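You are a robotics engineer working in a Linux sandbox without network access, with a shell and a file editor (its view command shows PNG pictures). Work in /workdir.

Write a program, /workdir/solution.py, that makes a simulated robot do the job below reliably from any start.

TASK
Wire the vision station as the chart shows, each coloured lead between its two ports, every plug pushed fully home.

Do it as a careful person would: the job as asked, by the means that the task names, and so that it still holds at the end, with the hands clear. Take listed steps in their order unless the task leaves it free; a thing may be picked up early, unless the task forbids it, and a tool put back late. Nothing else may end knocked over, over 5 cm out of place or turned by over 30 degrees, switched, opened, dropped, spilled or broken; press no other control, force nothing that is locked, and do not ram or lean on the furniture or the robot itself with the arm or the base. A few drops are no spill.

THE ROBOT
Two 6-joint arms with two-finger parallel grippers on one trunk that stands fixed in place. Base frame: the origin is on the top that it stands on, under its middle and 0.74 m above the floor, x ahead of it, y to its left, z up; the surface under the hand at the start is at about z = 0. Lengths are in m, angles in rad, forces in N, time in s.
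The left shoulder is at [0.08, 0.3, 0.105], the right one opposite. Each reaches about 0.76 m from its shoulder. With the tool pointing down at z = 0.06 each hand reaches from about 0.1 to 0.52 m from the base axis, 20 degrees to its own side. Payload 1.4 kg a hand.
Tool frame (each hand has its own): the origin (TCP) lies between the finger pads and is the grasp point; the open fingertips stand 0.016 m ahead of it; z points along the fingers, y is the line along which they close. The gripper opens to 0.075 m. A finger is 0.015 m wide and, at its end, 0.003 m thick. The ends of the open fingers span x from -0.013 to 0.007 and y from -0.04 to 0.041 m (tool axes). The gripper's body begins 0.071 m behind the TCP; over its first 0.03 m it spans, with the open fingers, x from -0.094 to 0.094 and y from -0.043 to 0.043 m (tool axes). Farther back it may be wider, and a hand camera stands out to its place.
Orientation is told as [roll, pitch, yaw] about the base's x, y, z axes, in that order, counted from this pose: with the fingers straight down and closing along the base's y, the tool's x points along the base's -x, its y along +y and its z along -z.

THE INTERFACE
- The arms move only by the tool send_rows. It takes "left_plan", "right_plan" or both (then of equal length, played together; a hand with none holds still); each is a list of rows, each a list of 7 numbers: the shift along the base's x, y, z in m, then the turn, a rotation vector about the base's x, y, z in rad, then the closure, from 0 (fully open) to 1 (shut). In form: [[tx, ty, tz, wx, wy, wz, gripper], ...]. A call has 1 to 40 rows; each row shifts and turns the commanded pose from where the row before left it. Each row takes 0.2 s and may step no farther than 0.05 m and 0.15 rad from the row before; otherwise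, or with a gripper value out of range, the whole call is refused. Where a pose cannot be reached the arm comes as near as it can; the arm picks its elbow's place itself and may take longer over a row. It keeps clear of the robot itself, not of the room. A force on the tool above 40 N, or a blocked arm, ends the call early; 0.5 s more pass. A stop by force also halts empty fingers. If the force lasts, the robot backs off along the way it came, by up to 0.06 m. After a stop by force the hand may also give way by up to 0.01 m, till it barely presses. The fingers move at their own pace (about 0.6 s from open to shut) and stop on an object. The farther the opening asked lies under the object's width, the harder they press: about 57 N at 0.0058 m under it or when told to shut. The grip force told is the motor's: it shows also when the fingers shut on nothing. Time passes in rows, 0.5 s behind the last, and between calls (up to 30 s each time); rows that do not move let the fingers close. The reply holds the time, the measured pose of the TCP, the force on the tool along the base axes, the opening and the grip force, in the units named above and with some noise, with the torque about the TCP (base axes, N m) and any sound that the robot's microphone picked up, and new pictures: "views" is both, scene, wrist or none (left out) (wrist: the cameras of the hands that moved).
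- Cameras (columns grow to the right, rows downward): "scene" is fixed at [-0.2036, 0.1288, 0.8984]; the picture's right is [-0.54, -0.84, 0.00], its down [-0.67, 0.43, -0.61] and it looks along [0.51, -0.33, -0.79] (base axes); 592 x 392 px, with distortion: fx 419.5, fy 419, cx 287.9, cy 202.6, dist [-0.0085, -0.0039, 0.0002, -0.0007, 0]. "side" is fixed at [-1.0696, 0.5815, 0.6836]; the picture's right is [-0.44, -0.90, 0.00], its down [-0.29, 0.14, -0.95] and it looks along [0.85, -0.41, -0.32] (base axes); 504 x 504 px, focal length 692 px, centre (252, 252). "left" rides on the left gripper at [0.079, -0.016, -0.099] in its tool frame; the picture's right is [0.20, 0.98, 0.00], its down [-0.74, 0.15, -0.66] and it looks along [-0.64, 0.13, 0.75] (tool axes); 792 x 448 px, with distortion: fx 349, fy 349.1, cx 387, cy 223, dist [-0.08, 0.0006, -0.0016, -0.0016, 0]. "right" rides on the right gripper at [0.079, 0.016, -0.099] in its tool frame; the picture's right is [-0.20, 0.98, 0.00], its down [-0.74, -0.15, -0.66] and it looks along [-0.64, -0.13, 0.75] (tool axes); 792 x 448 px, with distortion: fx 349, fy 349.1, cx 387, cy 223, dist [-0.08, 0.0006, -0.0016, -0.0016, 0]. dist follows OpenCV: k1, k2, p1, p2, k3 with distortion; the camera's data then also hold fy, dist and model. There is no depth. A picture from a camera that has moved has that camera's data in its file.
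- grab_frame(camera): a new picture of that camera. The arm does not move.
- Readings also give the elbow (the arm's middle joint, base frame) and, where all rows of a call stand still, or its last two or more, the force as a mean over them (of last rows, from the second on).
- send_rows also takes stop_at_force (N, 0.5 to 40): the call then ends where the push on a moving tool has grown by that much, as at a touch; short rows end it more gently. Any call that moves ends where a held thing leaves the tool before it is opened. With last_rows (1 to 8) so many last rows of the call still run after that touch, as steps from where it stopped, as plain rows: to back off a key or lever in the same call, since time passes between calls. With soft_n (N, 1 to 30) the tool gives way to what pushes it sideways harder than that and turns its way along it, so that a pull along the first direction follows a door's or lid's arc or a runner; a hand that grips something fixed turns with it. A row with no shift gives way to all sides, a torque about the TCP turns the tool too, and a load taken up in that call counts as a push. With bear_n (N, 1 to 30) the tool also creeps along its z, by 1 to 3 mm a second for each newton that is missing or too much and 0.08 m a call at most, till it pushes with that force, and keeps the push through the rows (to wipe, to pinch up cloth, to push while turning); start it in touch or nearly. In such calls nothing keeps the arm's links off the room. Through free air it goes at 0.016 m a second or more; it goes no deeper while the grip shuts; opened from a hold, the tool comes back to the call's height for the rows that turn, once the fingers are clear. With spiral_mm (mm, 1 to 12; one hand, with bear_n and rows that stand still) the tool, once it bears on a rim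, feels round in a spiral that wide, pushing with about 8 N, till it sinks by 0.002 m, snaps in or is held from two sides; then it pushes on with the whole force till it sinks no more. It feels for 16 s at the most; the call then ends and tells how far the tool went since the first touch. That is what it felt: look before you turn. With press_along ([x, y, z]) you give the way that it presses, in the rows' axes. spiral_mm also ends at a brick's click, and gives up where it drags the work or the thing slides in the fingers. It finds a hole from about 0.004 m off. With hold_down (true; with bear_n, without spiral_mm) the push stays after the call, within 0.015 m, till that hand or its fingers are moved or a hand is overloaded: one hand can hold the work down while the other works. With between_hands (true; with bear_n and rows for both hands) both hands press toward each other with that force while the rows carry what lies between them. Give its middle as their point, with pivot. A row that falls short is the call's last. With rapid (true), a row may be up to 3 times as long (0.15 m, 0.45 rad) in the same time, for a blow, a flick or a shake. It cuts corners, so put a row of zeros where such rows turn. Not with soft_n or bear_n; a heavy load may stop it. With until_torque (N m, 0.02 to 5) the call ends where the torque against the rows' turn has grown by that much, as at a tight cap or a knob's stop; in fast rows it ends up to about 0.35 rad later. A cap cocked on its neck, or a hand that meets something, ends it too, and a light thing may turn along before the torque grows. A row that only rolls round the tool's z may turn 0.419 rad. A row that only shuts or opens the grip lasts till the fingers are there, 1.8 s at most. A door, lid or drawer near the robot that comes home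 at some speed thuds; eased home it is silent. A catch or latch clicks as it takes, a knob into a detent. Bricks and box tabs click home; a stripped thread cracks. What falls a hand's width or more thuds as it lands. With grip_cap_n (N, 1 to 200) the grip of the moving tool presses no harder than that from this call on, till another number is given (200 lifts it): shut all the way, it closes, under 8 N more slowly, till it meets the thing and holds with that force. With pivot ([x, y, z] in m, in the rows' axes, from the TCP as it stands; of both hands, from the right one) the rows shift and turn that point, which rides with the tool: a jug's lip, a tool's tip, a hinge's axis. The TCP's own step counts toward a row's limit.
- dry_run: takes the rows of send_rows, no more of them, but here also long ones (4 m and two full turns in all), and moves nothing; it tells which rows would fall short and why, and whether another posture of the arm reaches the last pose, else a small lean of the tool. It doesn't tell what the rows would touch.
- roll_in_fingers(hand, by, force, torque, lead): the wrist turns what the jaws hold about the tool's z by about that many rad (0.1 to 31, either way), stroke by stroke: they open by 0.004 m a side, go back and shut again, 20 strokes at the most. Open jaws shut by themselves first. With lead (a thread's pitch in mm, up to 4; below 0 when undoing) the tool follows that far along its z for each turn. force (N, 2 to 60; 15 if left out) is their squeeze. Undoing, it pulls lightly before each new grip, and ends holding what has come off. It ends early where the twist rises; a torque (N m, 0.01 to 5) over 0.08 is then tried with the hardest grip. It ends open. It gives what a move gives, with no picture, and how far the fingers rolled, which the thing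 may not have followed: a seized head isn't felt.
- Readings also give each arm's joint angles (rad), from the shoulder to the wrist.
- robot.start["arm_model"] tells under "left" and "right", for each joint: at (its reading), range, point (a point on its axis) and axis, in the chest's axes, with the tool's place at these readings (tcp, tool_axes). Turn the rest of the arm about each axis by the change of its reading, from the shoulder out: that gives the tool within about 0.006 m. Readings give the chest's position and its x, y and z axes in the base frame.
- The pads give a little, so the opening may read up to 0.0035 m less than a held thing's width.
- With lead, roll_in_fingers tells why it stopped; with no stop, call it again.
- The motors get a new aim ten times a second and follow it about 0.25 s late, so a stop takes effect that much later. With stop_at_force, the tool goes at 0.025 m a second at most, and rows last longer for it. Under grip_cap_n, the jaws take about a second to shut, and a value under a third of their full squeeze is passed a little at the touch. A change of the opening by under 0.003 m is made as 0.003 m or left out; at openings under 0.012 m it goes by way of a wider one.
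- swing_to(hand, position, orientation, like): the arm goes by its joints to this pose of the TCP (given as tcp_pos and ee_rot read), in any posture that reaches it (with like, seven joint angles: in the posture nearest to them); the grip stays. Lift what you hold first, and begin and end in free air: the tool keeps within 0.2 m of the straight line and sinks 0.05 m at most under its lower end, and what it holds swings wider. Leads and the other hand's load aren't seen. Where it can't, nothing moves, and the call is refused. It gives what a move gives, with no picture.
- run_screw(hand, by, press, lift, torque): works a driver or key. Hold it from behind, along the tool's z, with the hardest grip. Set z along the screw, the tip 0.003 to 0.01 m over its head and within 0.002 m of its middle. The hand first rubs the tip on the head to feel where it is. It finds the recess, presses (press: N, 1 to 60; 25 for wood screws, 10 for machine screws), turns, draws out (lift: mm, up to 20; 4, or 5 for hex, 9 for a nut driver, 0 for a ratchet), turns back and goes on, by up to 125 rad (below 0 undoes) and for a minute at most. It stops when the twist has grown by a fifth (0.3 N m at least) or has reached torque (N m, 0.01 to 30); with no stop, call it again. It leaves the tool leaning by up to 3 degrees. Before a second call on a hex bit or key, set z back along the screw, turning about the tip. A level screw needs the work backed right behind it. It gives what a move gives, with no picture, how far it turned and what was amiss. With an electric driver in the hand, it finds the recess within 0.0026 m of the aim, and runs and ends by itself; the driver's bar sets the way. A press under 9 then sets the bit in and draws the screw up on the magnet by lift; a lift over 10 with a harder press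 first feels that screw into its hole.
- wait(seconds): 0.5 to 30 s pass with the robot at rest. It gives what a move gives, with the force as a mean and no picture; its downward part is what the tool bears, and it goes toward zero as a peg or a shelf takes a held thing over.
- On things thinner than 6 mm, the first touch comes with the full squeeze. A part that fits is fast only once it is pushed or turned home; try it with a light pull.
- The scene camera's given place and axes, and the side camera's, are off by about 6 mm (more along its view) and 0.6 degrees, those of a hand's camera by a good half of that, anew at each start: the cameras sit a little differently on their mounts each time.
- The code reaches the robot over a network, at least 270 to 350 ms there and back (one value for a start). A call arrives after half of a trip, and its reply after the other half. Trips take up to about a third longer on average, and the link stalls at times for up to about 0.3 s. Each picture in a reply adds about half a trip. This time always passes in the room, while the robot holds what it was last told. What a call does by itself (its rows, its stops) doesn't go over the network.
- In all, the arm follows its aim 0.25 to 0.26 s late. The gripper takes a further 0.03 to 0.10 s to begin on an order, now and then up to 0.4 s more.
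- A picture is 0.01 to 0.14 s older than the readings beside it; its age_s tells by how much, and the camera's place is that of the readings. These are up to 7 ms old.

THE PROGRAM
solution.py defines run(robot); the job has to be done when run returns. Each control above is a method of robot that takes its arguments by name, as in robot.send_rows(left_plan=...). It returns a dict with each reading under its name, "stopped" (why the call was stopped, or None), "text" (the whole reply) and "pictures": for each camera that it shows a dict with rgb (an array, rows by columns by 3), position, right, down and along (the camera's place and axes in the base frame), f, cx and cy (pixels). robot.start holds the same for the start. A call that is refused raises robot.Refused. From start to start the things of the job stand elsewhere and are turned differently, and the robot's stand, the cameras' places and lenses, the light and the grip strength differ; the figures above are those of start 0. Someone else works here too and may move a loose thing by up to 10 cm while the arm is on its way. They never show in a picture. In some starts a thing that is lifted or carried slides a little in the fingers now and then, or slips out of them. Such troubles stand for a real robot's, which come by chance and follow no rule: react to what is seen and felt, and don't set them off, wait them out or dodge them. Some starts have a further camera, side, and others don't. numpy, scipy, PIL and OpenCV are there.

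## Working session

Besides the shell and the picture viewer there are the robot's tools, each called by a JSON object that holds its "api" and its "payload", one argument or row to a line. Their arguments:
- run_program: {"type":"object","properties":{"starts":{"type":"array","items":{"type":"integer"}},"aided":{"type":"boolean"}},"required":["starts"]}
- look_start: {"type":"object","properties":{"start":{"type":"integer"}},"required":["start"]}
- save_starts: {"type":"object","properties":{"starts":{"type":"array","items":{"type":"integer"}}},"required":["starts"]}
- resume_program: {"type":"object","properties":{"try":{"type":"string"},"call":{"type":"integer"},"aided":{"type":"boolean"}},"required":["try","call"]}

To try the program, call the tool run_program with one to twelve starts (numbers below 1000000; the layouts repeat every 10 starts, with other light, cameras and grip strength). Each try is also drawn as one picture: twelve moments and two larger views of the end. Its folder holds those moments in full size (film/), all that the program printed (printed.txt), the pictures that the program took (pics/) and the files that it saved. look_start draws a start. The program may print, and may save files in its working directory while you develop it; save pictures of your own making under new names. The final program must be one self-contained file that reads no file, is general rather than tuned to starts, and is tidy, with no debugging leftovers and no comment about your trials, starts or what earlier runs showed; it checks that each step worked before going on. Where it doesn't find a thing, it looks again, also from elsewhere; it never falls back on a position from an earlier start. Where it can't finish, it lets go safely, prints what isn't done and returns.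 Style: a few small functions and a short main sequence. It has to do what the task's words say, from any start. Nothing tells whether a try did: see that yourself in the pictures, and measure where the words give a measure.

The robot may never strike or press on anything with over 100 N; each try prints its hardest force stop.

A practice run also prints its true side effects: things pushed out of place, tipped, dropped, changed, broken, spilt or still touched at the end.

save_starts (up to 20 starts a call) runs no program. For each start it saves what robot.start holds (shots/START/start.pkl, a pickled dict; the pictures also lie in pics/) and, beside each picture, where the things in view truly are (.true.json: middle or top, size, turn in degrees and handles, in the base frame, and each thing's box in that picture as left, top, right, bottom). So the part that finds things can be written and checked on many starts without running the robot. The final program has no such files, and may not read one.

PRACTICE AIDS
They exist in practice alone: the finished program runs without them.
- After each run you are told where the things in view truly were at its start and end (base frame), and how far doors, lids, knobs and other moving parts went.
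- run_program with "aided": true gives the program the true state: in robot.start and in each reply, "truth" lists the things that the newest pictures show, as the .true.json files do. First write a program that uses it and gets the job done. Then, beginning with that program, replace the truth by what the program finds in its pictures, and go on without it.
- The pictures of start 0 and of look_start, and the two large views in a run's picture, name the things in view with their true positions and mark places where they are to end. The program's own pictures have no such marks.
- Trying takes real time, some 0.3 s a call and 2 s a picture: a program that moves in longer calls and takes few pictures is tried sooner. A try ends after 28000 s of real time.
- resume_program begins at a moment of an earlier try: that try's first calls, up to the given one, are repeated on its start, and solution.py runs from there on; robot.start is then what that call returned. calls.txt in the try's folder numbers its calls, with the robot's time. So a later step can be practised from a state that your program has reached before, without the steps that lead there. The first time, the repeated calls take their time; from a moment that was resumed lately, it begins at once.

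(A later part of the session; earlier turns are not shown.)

```bash
cd /workdir && cat runs/010_start0/printed.txt | cut -c1-220
```

```text
[17] search green ['CAMERA', 'LAN'] ['(-42 -109 6 y-36)', '(-173 -15 6 y-34)'] 395
[19]  pick (-173 -15 6 y-34) tilt 0.65
[25]   width 0.0161
[25]  insert CAMERA
[26]   held True [ -0.6   0.7  -1.9 179.9   0.6   0.9] seen 18
[26]   no route (-161 -43 60 y0)
green lead: there is no way to the port
[26]  > recover
[26]  > put_down
[31] search green ['CAMERA', 'LAN'] ['(-41 -109 6 y-36)', '(-184 -15 7 y-28)'] 395
[33]  pick (-184 -15 7 y-28) tilt 0.65
[39]   width 0.0161
[39]  insert CAMERA
[40]   held True [   0.2    0.7   -5.4 -179.9   -0.7   -1.7] seen 19
[40]   no route (-161 -44 56 y0)
green lead: there is no way to the port
[40]  > recover
[40]  > put_down
[45] search green ['CAMERA', 'LAN'] ['(-41 -108 6 y-37)', '(-191 -14 6 y-27)'] 423
[47]  pick (-191 -14 6 y-27) tilt 0.65
[54]   width 0.0161
[54]  insert CAMERA
[55]   held True [  -1.3    0.8   -4.4 -180.    -0.4   -0.7] seen 21
[55]   no route (-161 -43 57 y0)
green lead: there is no way to the port
[55]  > recover
[55]  > put_down
[60] search green ['CAMERA', 'LAN'] ['(-41 -109 6 y-38)', '(-196 -13 6 y-23)'] 430
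[62]  pick (-196 -13 6 y-23) tilt 0.65
[68]   width 0.0161
[68]  insert CAMERA
[69]   held True [ -0.5   1.   -1.3 179.8   1.1   0.2] seen 22
[69]   no route (-161 -43 61 y1)
green lead: there is no way to the port
[69]  > recover
[69]  > put_down
[74] search green ['CAMERA', 'LAN'] ['(-41 -109 6 y-39)', '(-204 -12 6 y-22)'] 451
[76]  pick (-204 -12 6 y-22) tilt 0.65
[82]   width 0.0161
[82]  insert CAMERA
[83]   held True [ -3.5   1.   -3.1 179.9   0.5  -0.5] seen 21
[83]   no route (-161 -41 59 y0)
green lead: there is no way to the port
[83]  > recover
[83]  > put_down
[88] search green ['CAMERA', 'LAN'] ['(-41 -109 6 y-39)', '(-202 -12 6 y-22)'] 498
[90]  pick (-202 -12 6 y-22) tilt 0.65
[96]   width 0.0161
[96]  insert CAMERA
[97]   held True [ -1.3   1.   -3.2 179.8   0.6   0.2] seen 22
[97]   no route (-161 -43 59 y1)
green lead: there is no way to the port
[97]  > recover
[97]  > put_down
[102] search green ['CAMERA', 'LAN'] ['(-41 -109 6 y-40)', '(-207 -13 7 y-21)'] 506
[104]  pick (-207 -13 7 y-21) tilt 0.65
[110]   width 0.0161
[110]  insert CAMERA
[111]   held True [ -3.8   0.8  -5.4 179.8   0.4   0.9] seen 22
[111]   no route (-161 -40 56 y0)
green lead: there is no way to the port
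[111]  > recover
[111]  > put_down
[116] search green ['CAMERA', 'LAN'] ['(-41 -109 6 y-40)', '(-213 -16 7 y-19)'] 441
[118]  pick (-213 -16 7 y-19) tilt 0.65
[124]   width 0.0161
[124]  insert CAMERA
[125]   held True [ -9.8   0.3  -4.5 179.5  -0.1  -0.3] seen 21
[125]   no route (-160 -34 58 y0)
green lead: there is no way to the port
[125]  > recover
[125]  > put_down
[130]   no route (240 -130 130 y-29)
[133] search blue ['USB', 'BEACON'] ['(45 -78 7 y22)', '(193 -16 7 y26)'] 818
[135]  pick (45 -78 7 y22) tilt 0.65
[141]   width 0.0161
[141]  insert USB
[142]   held True [  -2.1    0.9    0.8 -179.1   -0.6   -0.1] seen 22
[142]   no route (16 -42 63 y-0)
blue lead: there is no way to the port
[142]  > recover
[142]  > put_down
[147]   no route (240 -130 130 y-29)
[150] search blue ['USB', 'BEACON'] ['(35 -75 6 y24)', '(195 -14 6 y20)'] 708
[152]  pick (35 -75 6 y24) tilt 0.65
[158]   width 0.0161
[158]  insert USB
[159]   held True [  -0.6    0.9    1.2 -179.5   -0.4   -0.6] seen 19
[159]   no route (16 -43 63 y-0)
blue lead: there is no way to the port
[159]  > recover
[159]  > put_down
[164]   no route (240 -130 130 y-29)
[167] search blue ['USB', 'BEACON'] ['(33 -76 6 y24)', '(196 -14 7 y13)'] 759
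[169]  pick (33 -76 6 y24) tilt 0.65
[175]   width 0.0161
[175]  insert USB
[176]   held True [ -0.6   0.9   0.9 180.    0.2  -0.5] seen 20
[176]   no route (16 -43 63 y0)
blue lead: there is no way to the port
[176]  > recover
[176]  > put_down
[181]   no route (240 -130 130 y-29)
[184] search blue ['USB', 'BEACON'] ['(27 -83 9 y26)', '(195 -14 7 y13)'] 789
[186]  pick (27 -83 9 y26) tilt 0.65
[192]   width 0.0161
[192]  insert USB
[193]   held True [  -0.6    0.9    0.9 -179.    -0.2    0.7] seen 20
[193]   no route (16 -43 63 y-1)
blue lead: there is no way to the port
[193]  > recover
[193]  > put_down
[198]   no route (240 -130 130 y-29)
[201] search blue ['USB', 'BEACON'] ['(21 -89 8 y30)', '(195 -14 7 y12)'] 753
[203]  pick (21 -89 8 y30) tilt 0.65
[209]   width 0.0161
[209]  insert USB
[210]   held True [  -0.7    0.6    0.9 -179.4   -0.1   -0.9] seen 19
[210]   no route (16 -43 63 y-0)
blue lead: there is no way to the port
[210]  > recover
[210]  > put_down
[215]   no route (240 -130 130 y-29)
[218] search blue ['USB', 'BEACON'] ['(21 -84 8 y27)', '(194 -14 8 y11)'] 705
[220]  pick (21 -84 8 y27) tilt 0.65
[226]   width 0.0161
[226]  insert USB
[227]   held True [  -0.5    0.8    1.2 -178.8   -0.1   -0.4] seen 17
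[227]   no route (16 -44 63 y-1)
blue lead: there is no way to the port
[227]  > recover
[227]  > put_down
[232]   no route (240 -130 130 y-29)
[235] search blue ['USB', 'BEACON'] ['(9 -94 8 y35)', '(195 -14 7 y10)'] 722
[237]  pick (9 -94 8 y35) tilt 0.65
[243]   width 0.0161
[243]  insert USB
[244]   held True [  -0.6    0.6    0.7 -179.7    0.2    0.2] seen 17
[244]   no route (16 -43 63 y-0)
blue lead: there is no way to the port
[244]  > recover
[244]  > put_down
[249]   no route (240 -130 130 y-29)
[252] search blue ['USB', 'BEACON'] ['(9 -96 7 y34)', '(195 -13 7 y8)'] 746
[254]  pick (9 -96 7 y34) tilt 0.65
[260]   width 0.0161
[260]  insert USB
[261]   held True [  -0.2    0.8   -0.1 -179.8   -0.8   -0.4] seen 17
[261]   no route (16 -44 62 y0)
blue lead: there is no way to the port
[261]  > recover
[261]  > put_down
[266] search red ['LIGHT', 'OUT 2'] ['(-258 -41 7 y-31)', '(-377 55 6 y-40)'] 391
[268]  pick (-377 55 6 y-40) tilt 0.65
[275]   width 0.0161
[275]  insert LIGHT
[276]   held True [   1.3    0.7   -0.1 -179.2   -0.4    0.1] seen 3
[276]   no route (-236 -45 62 y-0)
red lead: there is no way to the port
[276]  > recover
[276]  > put_down
[281] search red ['LIGHT', 'OUT 2'] ['(-256 -41 7 y-37)', '(-375 56 6 y-42)'] 374
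move ended early: out of reach
red lead: the arm was stopped
[283]  > recover
[288] search red ['LIGHT', 'OUT 2'] ['(-257 -40 6 y-34)', '(-375 56 6 y-40)'] 364
move ended early: out of reach
red lead: the arm was stopped
[290]  > recover
[295] search red ['LIGHT', 'OUT 2'] ['(-258 -40 6 y-33)', '(-374 55 6 y-44)'] 373
[296]   dry run refuses right hand would fall short: row 14 (row 14: the arm would meet the other arm; short by 0.009 m and 0.052 rad; no clear posture reaches the last pose 
[297]   dry run refuses right hand would fall short: row 15 (row 15: the arm would meet the other arm; short by 0.009 m and 0.052 rad; no clear posture reaches the last pose 
[298]   dry run refuses right hand would fall short: row 14 (row 14: the arm would meet the other arm; short by 0.015 m and 0.052 rad; no clear posture reaches the last pose 
[299]   dry run refuses right hand would fall short: row 14 (row 14: the arm would meet the other arm; short by 0.015 m and 0.052 rad; no clear posture reaches the last pose 
[300]   dry run refuses right hand would fall short: row 17 (row 17: the arm would meet the other arm; short by 0.006 m and 0.017 rad; no clear posture reaches the last pose 
[301]   dry run refuses right hand would fall short: row 16 (row 16: the arm would meet the other arm; short by 0.006 m and 0.017 rad; no clear posture reaches the last pose 
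[302]   dry run refuses right hand would fall short: row 15 (row 15: the arm would meet the other arm; short by 0.009 m and 0.052 rad; no clear posture reaches the last pose 
[303]   dry run refuses right hand would fall short: row 17 (row 17: the arm would meet the other arm; short by 0.006 m and 0.017 rad; no clear posture reaches the last pose 
[304]   dry run refuses right hand would fall short: row 16 (row 16: the arm would meet the other arm; short by 0.006 m and 0.017 rad; no clear posture reaches the last pose 
[305]   dry run refuses right hand would fall short: row 15 (row 15: the arm would meet the other arm; short by 0.009 m and 0.052 rad; no clear posture reaches the last pose 
[306]   dry run refuses right hand would fall short: row 17 (row 17: the arm would meet the other arm; short by 0.006 m and 0.017 rad; no clear posture reaches the last pose 
[307]   dry run refuses right hand would fall short: row 16 (row 16: the arm would meet the other arm; short by 0.006 m and 0.017 rad; no clear posture reaches the last pose 
[308]   dry run refuses right hand would fall short: row 15 (row 15: the arm would meet the other arm; short by 0.009 m and 0.052 rad; no clear posture reaches the last pose 
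[309]   dry run refuses right hand would fall short: row 17 (row 17: the arm would meet the other arm; short by 0.007 m and 0.017 rad; no clear posture reaches the last pose 
[310]   dry run refuses right hand would fall short: row 17 (row 17: the arm would meet the other arm; short by 0.007 m and 0.017 rad; no clear posture reaches the last pose 
[311]   dry run refuses right hand would fall short: row 15 (row 15: the arm would meet the other arm; short by 0.009 m and 0.052 rad; no clear posture reaches the last pose 
[312]   dry run refuses right hand would fall short: row 17 (row 17: the arm would meet the other arm; short by 0.007 m and 0.017 rad; no clear posture reaches the last pose 
[313]   dry run refuses right hand would fall short: row 17 (row 17: the arm would meet the other arm; short by 0.007 m and 0.017 rad; no clear posture reaches the last pose 
[314]   dry run refuses right hand would fall short: row 14 (row 14: the arm would meet the other arm; short by 0.009 m and 0.052 rad; no clear posture reaches the last pose 
[315]   dry run refuses right hand would fall short: row 18 (row 18: the arm would meet the other arm; short by 0.007 m and 0.017 rad; no clear posture reaches the last pose 
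[316]   dry run refuses right hand would fall short: row 17 (row 17: the arm would meet the other arm; short by 0.008 m and 0.017 rad; no clear posture reaches the last pose 
[316]   no route (-388 41 56 y-44)
[317]   dry run refuses right hand would fall short: row 13 (row 13: the arm would meet the other arm; short by 0.01 m and 0.052 rad; no clear posture reaches the last pose f
[318]   dry run refuses right hand would fall short: row 13 (row 13: the arm would meet the other arm; short by 0.01 m and 0.052 rad; no clear posture reaches the last pose f
[319]   dry run refuses right hand would fall short: row 13 (row 13: the arm would meet the other arm; short by 0.015 m and 0.052 rad; no clear posture reaches the last pose 
[320]   dry run refuses right hand would fall short: row 14 (row 14: the arm would meet the other arm; short by 0.017 m and 0.052 rad; no clear posture reaches the last pose 
[321]   dry run refuses right hand would fall short: row 17 (row 17: the arm would meet the other arm; short by 0.008 m and 0.017 rad; no clear posture reaches the last pose 
[322]   dry run refuses right hand would fall short: row 16 (row 16: the arm would meet the other arm; short by 0.007 m and 0.017 rad; no clear posture reaches the last pose 
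[323]   dry run refuses right hand would fall short: row 13 (row 13: the arm would meet the other arm; short by 0.01 m and 0.052 rad; no clear posture reaches the last pose f
[324]   dry run refuses right hand would fall short: row 17 (row 17: the arm would meet the other arm; short by 0.008 m and 0.017 rad; no clear posture reaches the last pose 
[325]   dry run refuses right hand would fall short: row 16 (row 16: the arm would meet the other arm; short by 0.007 m and 0.017 rad; no clear posture reaches the last pose 
[326]   dry run refuses right hand would fall short: row 13 (row 13: the arm would meet the other arm; short by 0.01 m and 0.052 rad; no clear posture reaches the last pose f
[327]   dry run refuses right hand would fall short: row 17 (row 17: the arm would meet the other arm; short by 0.008 m and 0.017 rad; no clear posture reaches the last pose 
[328]   dry run refuses right hand would fall short: row 16 (row 16: the arm would meet the other arm; short by 0.007 m and 0.017 rad; no clear posture reaches the last pose 
[329]   dry run refuses right hand would fall short: row 13 (row 13: the arm would meet the other arm; short by 0.01 m and 0.052 rad; no clear posture reaches the last pose f
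[330]   dry run refuses right hand would fall short: row 17 (row 17: the arm would meet the other arm; short by 0.007 m and 0.017 rad; no clear posture reaches the last pose 
[331]   dry run refuses right hand would fall short: row 17 (row 17: the arm would meet the other arm; short by 0.007 m and 0.017 rad; no clear posture reaches the last pose 
[332]   dry run refuses right hand would fall short: row 13 (row 13: the arm would meet the other arm; short by 0.01 m and 0.052 rad; no clear posture reaches the last pose f
[333]   dry run refuses right hand would fall short: row 17 (row 17: the arm would meet the other arm; short by 0.007 m and 0.017 rad; no clear posture reaches the last pose 
[334]   dry run refuses right hand would fall short: row 17 (row 17: the arm would meet the other arm; short by 0.007 m and 0.017 rad; no clear posture reaches the last pose 
[335]   dry run refuses right hand would fall short: row 14 (row 14: the arm would meet the other arm; short by 0.011 m and 0.052 rad; no clear posture reaches the last pose 
[336]   dry run refuses right hand would fall short: row 18 (row 18: the arm would meet the other arm; short by 0.009 m and 0.017 rad; no clear posture reaches the last pose 
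[337]   dry run refuses right hand would fall short: row 17 (row 17: the arm would meet the other arm; short by 0.009 m and 0.017 rad; no clear posture reaches the last pose 
[337]   no route (-388 41 56 y-44)
[338]   dry run refuses right hand would fall short: row 14 (row 14: the arm would meet the other arm; short by 0.008 m and 0.052 rad; no clear posture reaches the last pose 
[339]   dry run refuses right hand would fall short: row 15 (row 15: the arm would meet the other arm; short by 0.009 m and 0.052 rad; no clear posture reaches the last pose 
[340]   dry run refuses right hand would fall short: row 14 (row 14: the arm would meet the other arm; short by 0.011 m and 0.035 rad; no clear posture reaches the last pose 
[341]   dry run refuses right hand would fall short: row 14 (row 14: the arm would meet the other arm; short by 0.011 m and 0.035 rad; no clear posture reaches the last pose 
[342]   dry run refuses right hand would fall short: row 17 (row 17: the arm would meet the other arm; short by 0.006 m and 0.017 rad; no clear posture reaches the last pose 
[343]   dry run refuses right hand would fall short: row 17 (row 17: the arm would meet the other arm; short by 0.006 m and 0.017 rad; no clear posture reaches the last pose 
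[344]   dry run refuses right hand would fall short: row 15 (row 15: the arm would meet the other arm; short by 0.009 m and 0.052 rad; no clear posture reaches the last pose 
[345]   dry run refuses right hand would fall short: row 17 (row 17: the arm would meet the other arm; short by 0.006 m and 0.017 rad; no clear posture reaches the last pose 
< truncated lines 223-325 >
...51]   dry run refuses right hand would fall short: row 16 (row 16: the arm would meet the other arm; short by 0.006 m and 0.017 rad; no clear posture reaches the last pose 
[452]   dry run refuses right hand would fall short: row 13 (row 13: the arm would meet the other arm; short by 0.007 m and 0.035 rad; no clear posture reaches the last pose 
[453]   dry run refuses right hand would fall short: row 17 (row 17: the arm would meet the other arm; short by 0.006 m and 0.017 rad; no clear posture reaches the last pose 
[454]   dry run refuses right hand would fall short: row 16 (row 16: the arm would meet the other arm; short by 0.006 m and 0.017 rad; no clear posture reaches the last pose 
[455]   dry run refuses right hand would fall short: row 13 (row 13: the arm would meet the other arm; short by 0.007 m and 0.035 rad; no clear posture reaches the last pose 
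[456]   dry run refuses right hand would fall short: row 17 (row 17: the arm would meet the other arm; short by 0.006 m and 0.017 rad; no clear posture reaches the last pose 
[457]   dry run refuses right hand would fall short: row 16 (row 16: the arm would meet the other arm; short by 0.006 m and 0.017 rad; no clear posture reaches the last pose 
[458]   dry run refuses right hand would fall short: row 13 (row 13: the arm would meet the other arm; short by 0.007 m and 0.035 rad; no clear posture reaches the last pose 
[459]   dry run refuses right hand would fall short: row 17 (row 17: the arm would meet the other arm; short by 0.006 m and 0.017 rad; no clear posture reaches the last pose 
[460]   dry run refuses right hand would fall short: row 17 (row 17: the arm would meet the other arm; short by 0.006 m and 0.017 rad; no clear posture reaches the last pose 
[461]   dry run refuses right hand would fall short: row 13 (row 13: the arm would meet the other arm; short by 0.007 m and 0.035 rad; no clear posture reaches the last pose 
[462]   dry run refuses right hand would fall short: row 17 (row 17: the arm would meet the other arm; short by 0.006 m and 0.017 rad; no clear posture reaches the last pose 
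[463]   dry run refuses right hand would fall short: row 17 (row 17: the arm would meet the other arm; short by 0.006 m and 0.017 rad; no clear posture reaches the last pose 
[464]   dry run refuses right hand would fall short: row 14 (row 14: the arm would meet the other arm; short by 0.008 m and 0.035 rad; no clear posture reaches the last pose 
[465]   dry run refuses right hand would fall short: row 18 (row 18: the arm would meet the other arm; short by 0.006 m and 0.017 rad; no clear posture reaches the last pose 
[466]   dry run refuses right hand would fall short: row 17 (row 17: the arm would meet the other arm; short by 0.006 m and 0.017 rad; no clear posture reaches the last pose 
[466]   no route (-388 42 56 y-43)
[467]   dry run refuses right hand would fall short: row 14 (row 14: the arm would meet the other arm; short by 0.004 m and 0.017 rad; no clear posture reaches the last pose 
[468]   dry run refuses right hand would fall short: row 15 (row 15: the arm would meet the other arm; short by 0.003 m and 0.017 rad; no clear posture reaches the last pose 
[469]   dry run refuses right hand would fall short: row 14 (row 14: the arm would meet the other arm; short by 0.007 m and 0.017 rad; no clear posture reaches the last pose 
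[470]   dry run refuses right hand would fall short: row 14 (row 14: the arm would meet the other arm; short by 0.007 m and 0.017 rad; no clear posture reaches the last pose 
move ended early: out of reach
red lead: the arm was stopped
[472]  > recover
[477] search red ['LIGHT', 'OUT 2'] ['(-258 -40 6 y-33)', '(-376 57 6 y-42)'] 350
move ended early: out of reach
red lead: the arm was stopped
[479]  > recover
[484] search red ['LIGHT', 'OUT 2'] ['(-257 -40 6 y-35)', '(-373 54 6 y-45)'] 370
[485]   dry run refuses right hand would fall short: row 14 (row 14: the arm would meet the other arm; short by 0.006 m and 0.035 rad; no clear posture reaches the last pose 
[486]   dry run refuses right hand would fall short: row 15 (row 15: the arm would meet the other arm; short by 0.006 m and 0.035 rad; no clear posture reaches the last pose 
[487]   dry run refuses right hand would fall short: row 14 (row 14: the arm would meet the other arm; short by 0.01 m and 0.035 rad; no clear posture reaches the last pose f
[488]   dry run refuses right hand would fall short: row 14 (row 14: the arm would meet the other arm; short by 0.01 m and 0.035 rad; no clear posture reaches the last pose f
[489]   dry run refuses right hand would fall short: row 17 (row 17: the arm would meet the other arm; short by 0.004 m and 0.017 rad; no clear posture reaches the last pose 
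[490]   dry run refuses right hand would fall short: row 17 (row 17: the arm would meet the other arm; short by 0.004 m and 0.017 rad; no clear posture reaches the last pose 
[491]   dry run refuses right hand would fall short: row 15 (row 15: the arm would meet the other arm; short by 0.006 m and 0.035 rad; no clear posture reaches the last pose 
[492]   dry run refuses right hand would fall short: row 17 (row 17: the arm would meet the other arm; short by 0.004 m and 0.017 rad; no clear posture reaches the last pose 
[493]   dry run refuses right hand would fall short: row 17 (row 17: the arm would meet the other arm; short by 0.004 m and 0.017 rad; no clear posture reaches the last pose 
[494]   dry run refuses right hand would fall short: row 15 (row 15: the arm would meet the other arm; short by 0.006 m and 0.035 rad; no clear posture reaches the last pose 
[495]   dry run refuses right hand would fall short: row 17 (row 17: the arm would meet the other arm; short by 0.004 m and 0.017 rad; no clear posture reaches the last pose 
[496]   dry run refuses right hand would fall short: row 17 (row 17: the arm would meet the other arm; short by 0.004 m and 0.017 rad; no clear posture reaches the last pose 
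[497]   dry run refuses right hand would fall short: row 15 (row 15: the arm would meet the other arm; short by 0.006 m and 0.035 rad; no clear posture reaches the last pose 
[498]   dry run refuses right hand would fall short: row 17 (row 17: the arm would meet the other arm; short by 0.004 m and 0.017 rad; no clear posture reaches the last pose 
[499]   dry run refuses right hand would fall short: row 17 (row 17: the arm would meet the other arm; short by 0.004 m and 0.017 rad; no clear posture reaches the last pose 
[500]   dry run refuses right hand would fall short: row 15 (row 15: the arm would meet the other arm; short by 0.006 m and 0.035 rad; no clear posture reaches the last pose 
[501]   dry run refuses right hand would fall short: row 17 (row 17: the arm would meet the other arm; short by 0.004 m and 0.017 rad; no clear posture reaches the last pose 
[502]   dry run refuses right hand would fall short: row 17 (row 17: the arm would meet the other arm; short by 0.004 m and 0.017 rad; no clear posture reaches the last pose 
[503]   dry run refuses right hand would fall short: row 15 (row 15: the arm would meet the other arm; short by 0.006 m and 0.035 rad; no clear posture reaches the last pose 
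[504]   dry run refuses right hand would fall short: row 18 (row 18: the arm would meet the other arm; short by 0.003 m and 0.017 rad; no clear posture reaches the last pose 
[505]   dry run refuses right hand would fall short: row 17 (row 17: the arm would meet the other arm; short by 0.005 m and 0.017 rad; no clear posture reaches the last pose 
[505]   no route (-387 40 56 y-45)
[506]   dry run refuses right hand would fall short: row 14 (row 14: the arm would meet the other arm; short by 0.007 m and 0.035 rad; no clear posture reaches the last pose 
[507]   dry run refuses right hand would fall short: row 15 (row 15: the arm would meet the other arm; short by 0.007 m and 0.035 rad; no clear posture reaches the last pose 
[508]   dry run refuses right hand would fall short: row 14 (row 14: the arm would meet the other arm; short by 0.011 m and 0.035 rad; no clear posture reaches the last pose 
[509]   dry run refuses right hand would fall short: row 14 (row 14: the arm would meet the other arm; short by 0.011 m and 0.035 rad; no clear posture reaches the last pose 
[510]   dry run refuses right hand would fall short: row 16 (row 16: the arm would meet the other arm; short by 0.004 m and 0.017 rad; no clear posture reaches the last pose 
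[511]   dry run refuses right hand would fall short: row 16 (row 16: the arm would meet the other arm; short by 0.004 m and 0.017 rad; no clear posture reaches the last pose 
[512]   dry run refuses right hand would fall short: row 15 (row 15: the arm would meet the other arm; short by 0.007 m and 0.035 rad; no clear posture reaches the last pose 
[513]   dry run refuses right hand would fall short: row 16 (row 16: the arm would meet the other arm; short by 0.004 m and 0.017 rad; no clear posture reaches the last pose 
[514]   dry run refuses right hand would fall short: row 16 (row 16: the arm would meet the other arm; short by 0.004 m and 0.017 rad; no clear posture reaches the last pose 
[515]   dry run refuses right hand would fall short: row 15 (row 15: the arm would meet the other arm; short by 0.007 m and 0.035 rad; no clear posture reaches the last pose 
[516]   dry run refuses right hand would fall short: row 16 (row 16: the arm would meet the other arm; short by 0.004 m and 0.017 rad; no clear posture reaches the last pose 
[517]   dry run refuses right hand would fall short: row 16 (row 16: the arm would meet the other arm; short by 0.004 m and 0.017 rad; no clear posture reaches the last pose 
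[518]   dry run refuses right hand would fall short: row 15 (row 15: the arm would meet the other arm; short by 0.007 m and 0.035 rad; no clear posture reaches the last pose 
[519]   dry run refuses right hand would fall short: row 17 (row 17: the arm would meet the other arm; short by 0.004 m and 0.017 rad; no clear posture reaches the last pose 
[520]   dry run refuses right hand would fall short: row 17 (row 17: the arm would meet the other arm; short by 0.004 m and 0.017 rad; no clear posture reaches the last pose 
[521]   dry run refuses right hand would fall short: row 15 (row 15: the arm would meet the other arm; short by 0.007 m and 0.035 rad; no clear posture reaches the last pose 
[522]   dry run refuses right hand would fall short: row 17 (row 17: the arm would meet the other arm; short by 0.004 m and 0.017 rad; no clear posture reaches the last pose 
[523]   dry run refuses right hand would fall short: row 17 (row 17: the arm would meet the other arm; short by 0.004 m and 0.017 rad; no clear posture reaches the last pose 
[524]   dry run refuses right hand would fall short: row 15 (row 15: the arm would meet the other arm; short by 0.007 m and 0.035 rad; no clear posture reaches the last pose 
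[525]   dry run refuses right hand would fall short: row 18 (row 18: the arm would meet the other arm; short by 0.005 m and 0.017 rad; no clear posture reaches the last pose 
[526]   dry run refuses right hand would fall short: row 17 (row 17: the arm would meet the other arm; short by 0.005 m and 0.017 rad; no clear posture reaches the last pose 
[526]   no route (-387 40 56 y-45)
[527]   dry run refuses right hand would fall short: row 14 (row 14: the arm would meet the other arm; short by 0.006 m and 0.035 rad; no clear posture reaches the last pose 
[528]   dry run refuses right hand would fall short: row 15 (row 15: the arm would meet the other arm; short by 0.006 m and 0.035 rad; no clear posture reaches the last pose 
[529]   dry run refuses right hand would fall short: row 14 (row 14: the arm would meet the other arm; short by 0.008 m and 0.017 rad; no clear posture reaches the last pose 
[530]   dry run refuses right hand would fall short: row 14 (row 14: the arm would meet the other arm; short by 0.008 m and 0.017 rad; no clear posture reaches the last pose 
move ended early: out of reach
red lead: the arm was stopped
[532]  > recover
[537] search yellow ['IN 1', 'SENSOR'] ['(278 -116 7 y23)', '(429 -52 6 y23)'] 213
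[539]  pick (278 -116 7 y23) tilt 0.65
[548]   width 0.0161
[548]  insert IN 1
[549]   held True [   0.5    1.1    1.7 -179.6   -1.3   -1.6] seen 27
[549]   no route (50 -44 63 y1)
yellow lead: there is no way to the port
[549]  > recover
[549]  > put_down
[554] search yellow ['IN 1', 'SENSOR'] ['(271 -115 9 y26)', '(432 -53 6 y19)'] 215
[556]  pick (271 -115 9 y26) tilt 0.65
[565]   width 0.0161
[565]  insert IN 1
[566]   held True [   0.7    0.8   -0.1 -179.2   -0.8   -0.7] seen 24
[566]   no route (51 -45 62 y-0)
yellow lead: there is no way to the port
[566]  > recover
[566]  > put_down
[571] search yellow ['IN 1', 'SENSOR'] ['(260 -125 6 y27)', '(430 -51 6 y18)'] 304
[573]  pick (260 -125 6 y27) tilt 0.65
[581]   width 0.0161
[581]  insert IN 1
[582]   held True [   0.8    1.2    1.4 -179.6   -2.3   -1.1] seen 21
[582]   no route (50 -45 63 y1)
yellow lead: there is no way to the port
[582]  > recover
[582]  > put_down
[587] search yellow ['IN 1', 'SENSOR'] ['(274 -117 7 y23)', '(432 -53 6 y17)'] 291
[589]  pick (274 -117 7 y23) tilt 0.65
[598]   width 0.0161
[598]  insert IN 1
[599]   held True [  0.7   1.3   2.3 179.7   2.1   2.9] seen 27
[599]   no route (50 -44 64 y2)
yellow lead: there is no way to the port
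[599]  > recover
[599]  > put_down
[604] search yellow ['IN 1', 'SENSOR'] ['(270 -114 8 y24)', '(430 -53 6 y19)'] 283
[606]  pick (270 -114 8 y24) tilt 0.65
[614]   width 0.0161
[614]  insert IN 1
[615]   held True [  -0.3    0.8    0.3 -179.4   -0.8   -2. ] seen 27
[615]   no route (51 -43 62 y0)
yellow lead: there is no way to the port
[615]  > recover
[615]  > put_down
[620] search yellow ['IN 1', 'SENSOR'] ['(268 -114 9 y26)', '(431 -53 7 y20)'] 245
[622]  pick (268 -114 9 y26) tilt 0.65
[631]   width 0.0161
[631]  insert IN 1
[632]   held True [  -0.2    0.8   -1.  -179.5   -0.9    1.3] seen 25
[632]   no route (50 -44 61 y0)
yellow lead: there is no way to the port
[632]  > recover
[632]  > put_down
[637] search yellow ['IN 1', 'SENSOR'] ['(257 -116 8 y28)', '(433 -52 6 y17)'] 287
[639]  pick (257 -116 8 y28) tilt 0.65
[648]   width 0.0161
[648]  insert IN 1
[649]   held True [  -0.3    1.     0.5 -179.3   -1.7    0.6] seen 19
[649]   no route (50 -44 63 y1)
yellow lead: there is no way to the port
[649]  > recover
[649]  > put_down
[654] search yellow ['IN 1', 'SENSOR'] ['(258 -113 7 y24)', '(433 -52 6 y13)'] 286
[656]  pick (258 -113 7 y24) tilt 0.65
[663]   width 0.0161
[663]  insert IN 1
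[664]   held True [  -0.5    1.1    1.  -179.8   -1.3    2.2] seen 26
[664]   no route (50 -44 63 y1)
yellow lead: there is no way to the port
[664]  > recover
[664]  > put_down
[666]  > inspect
seated set()
cpu 56
```

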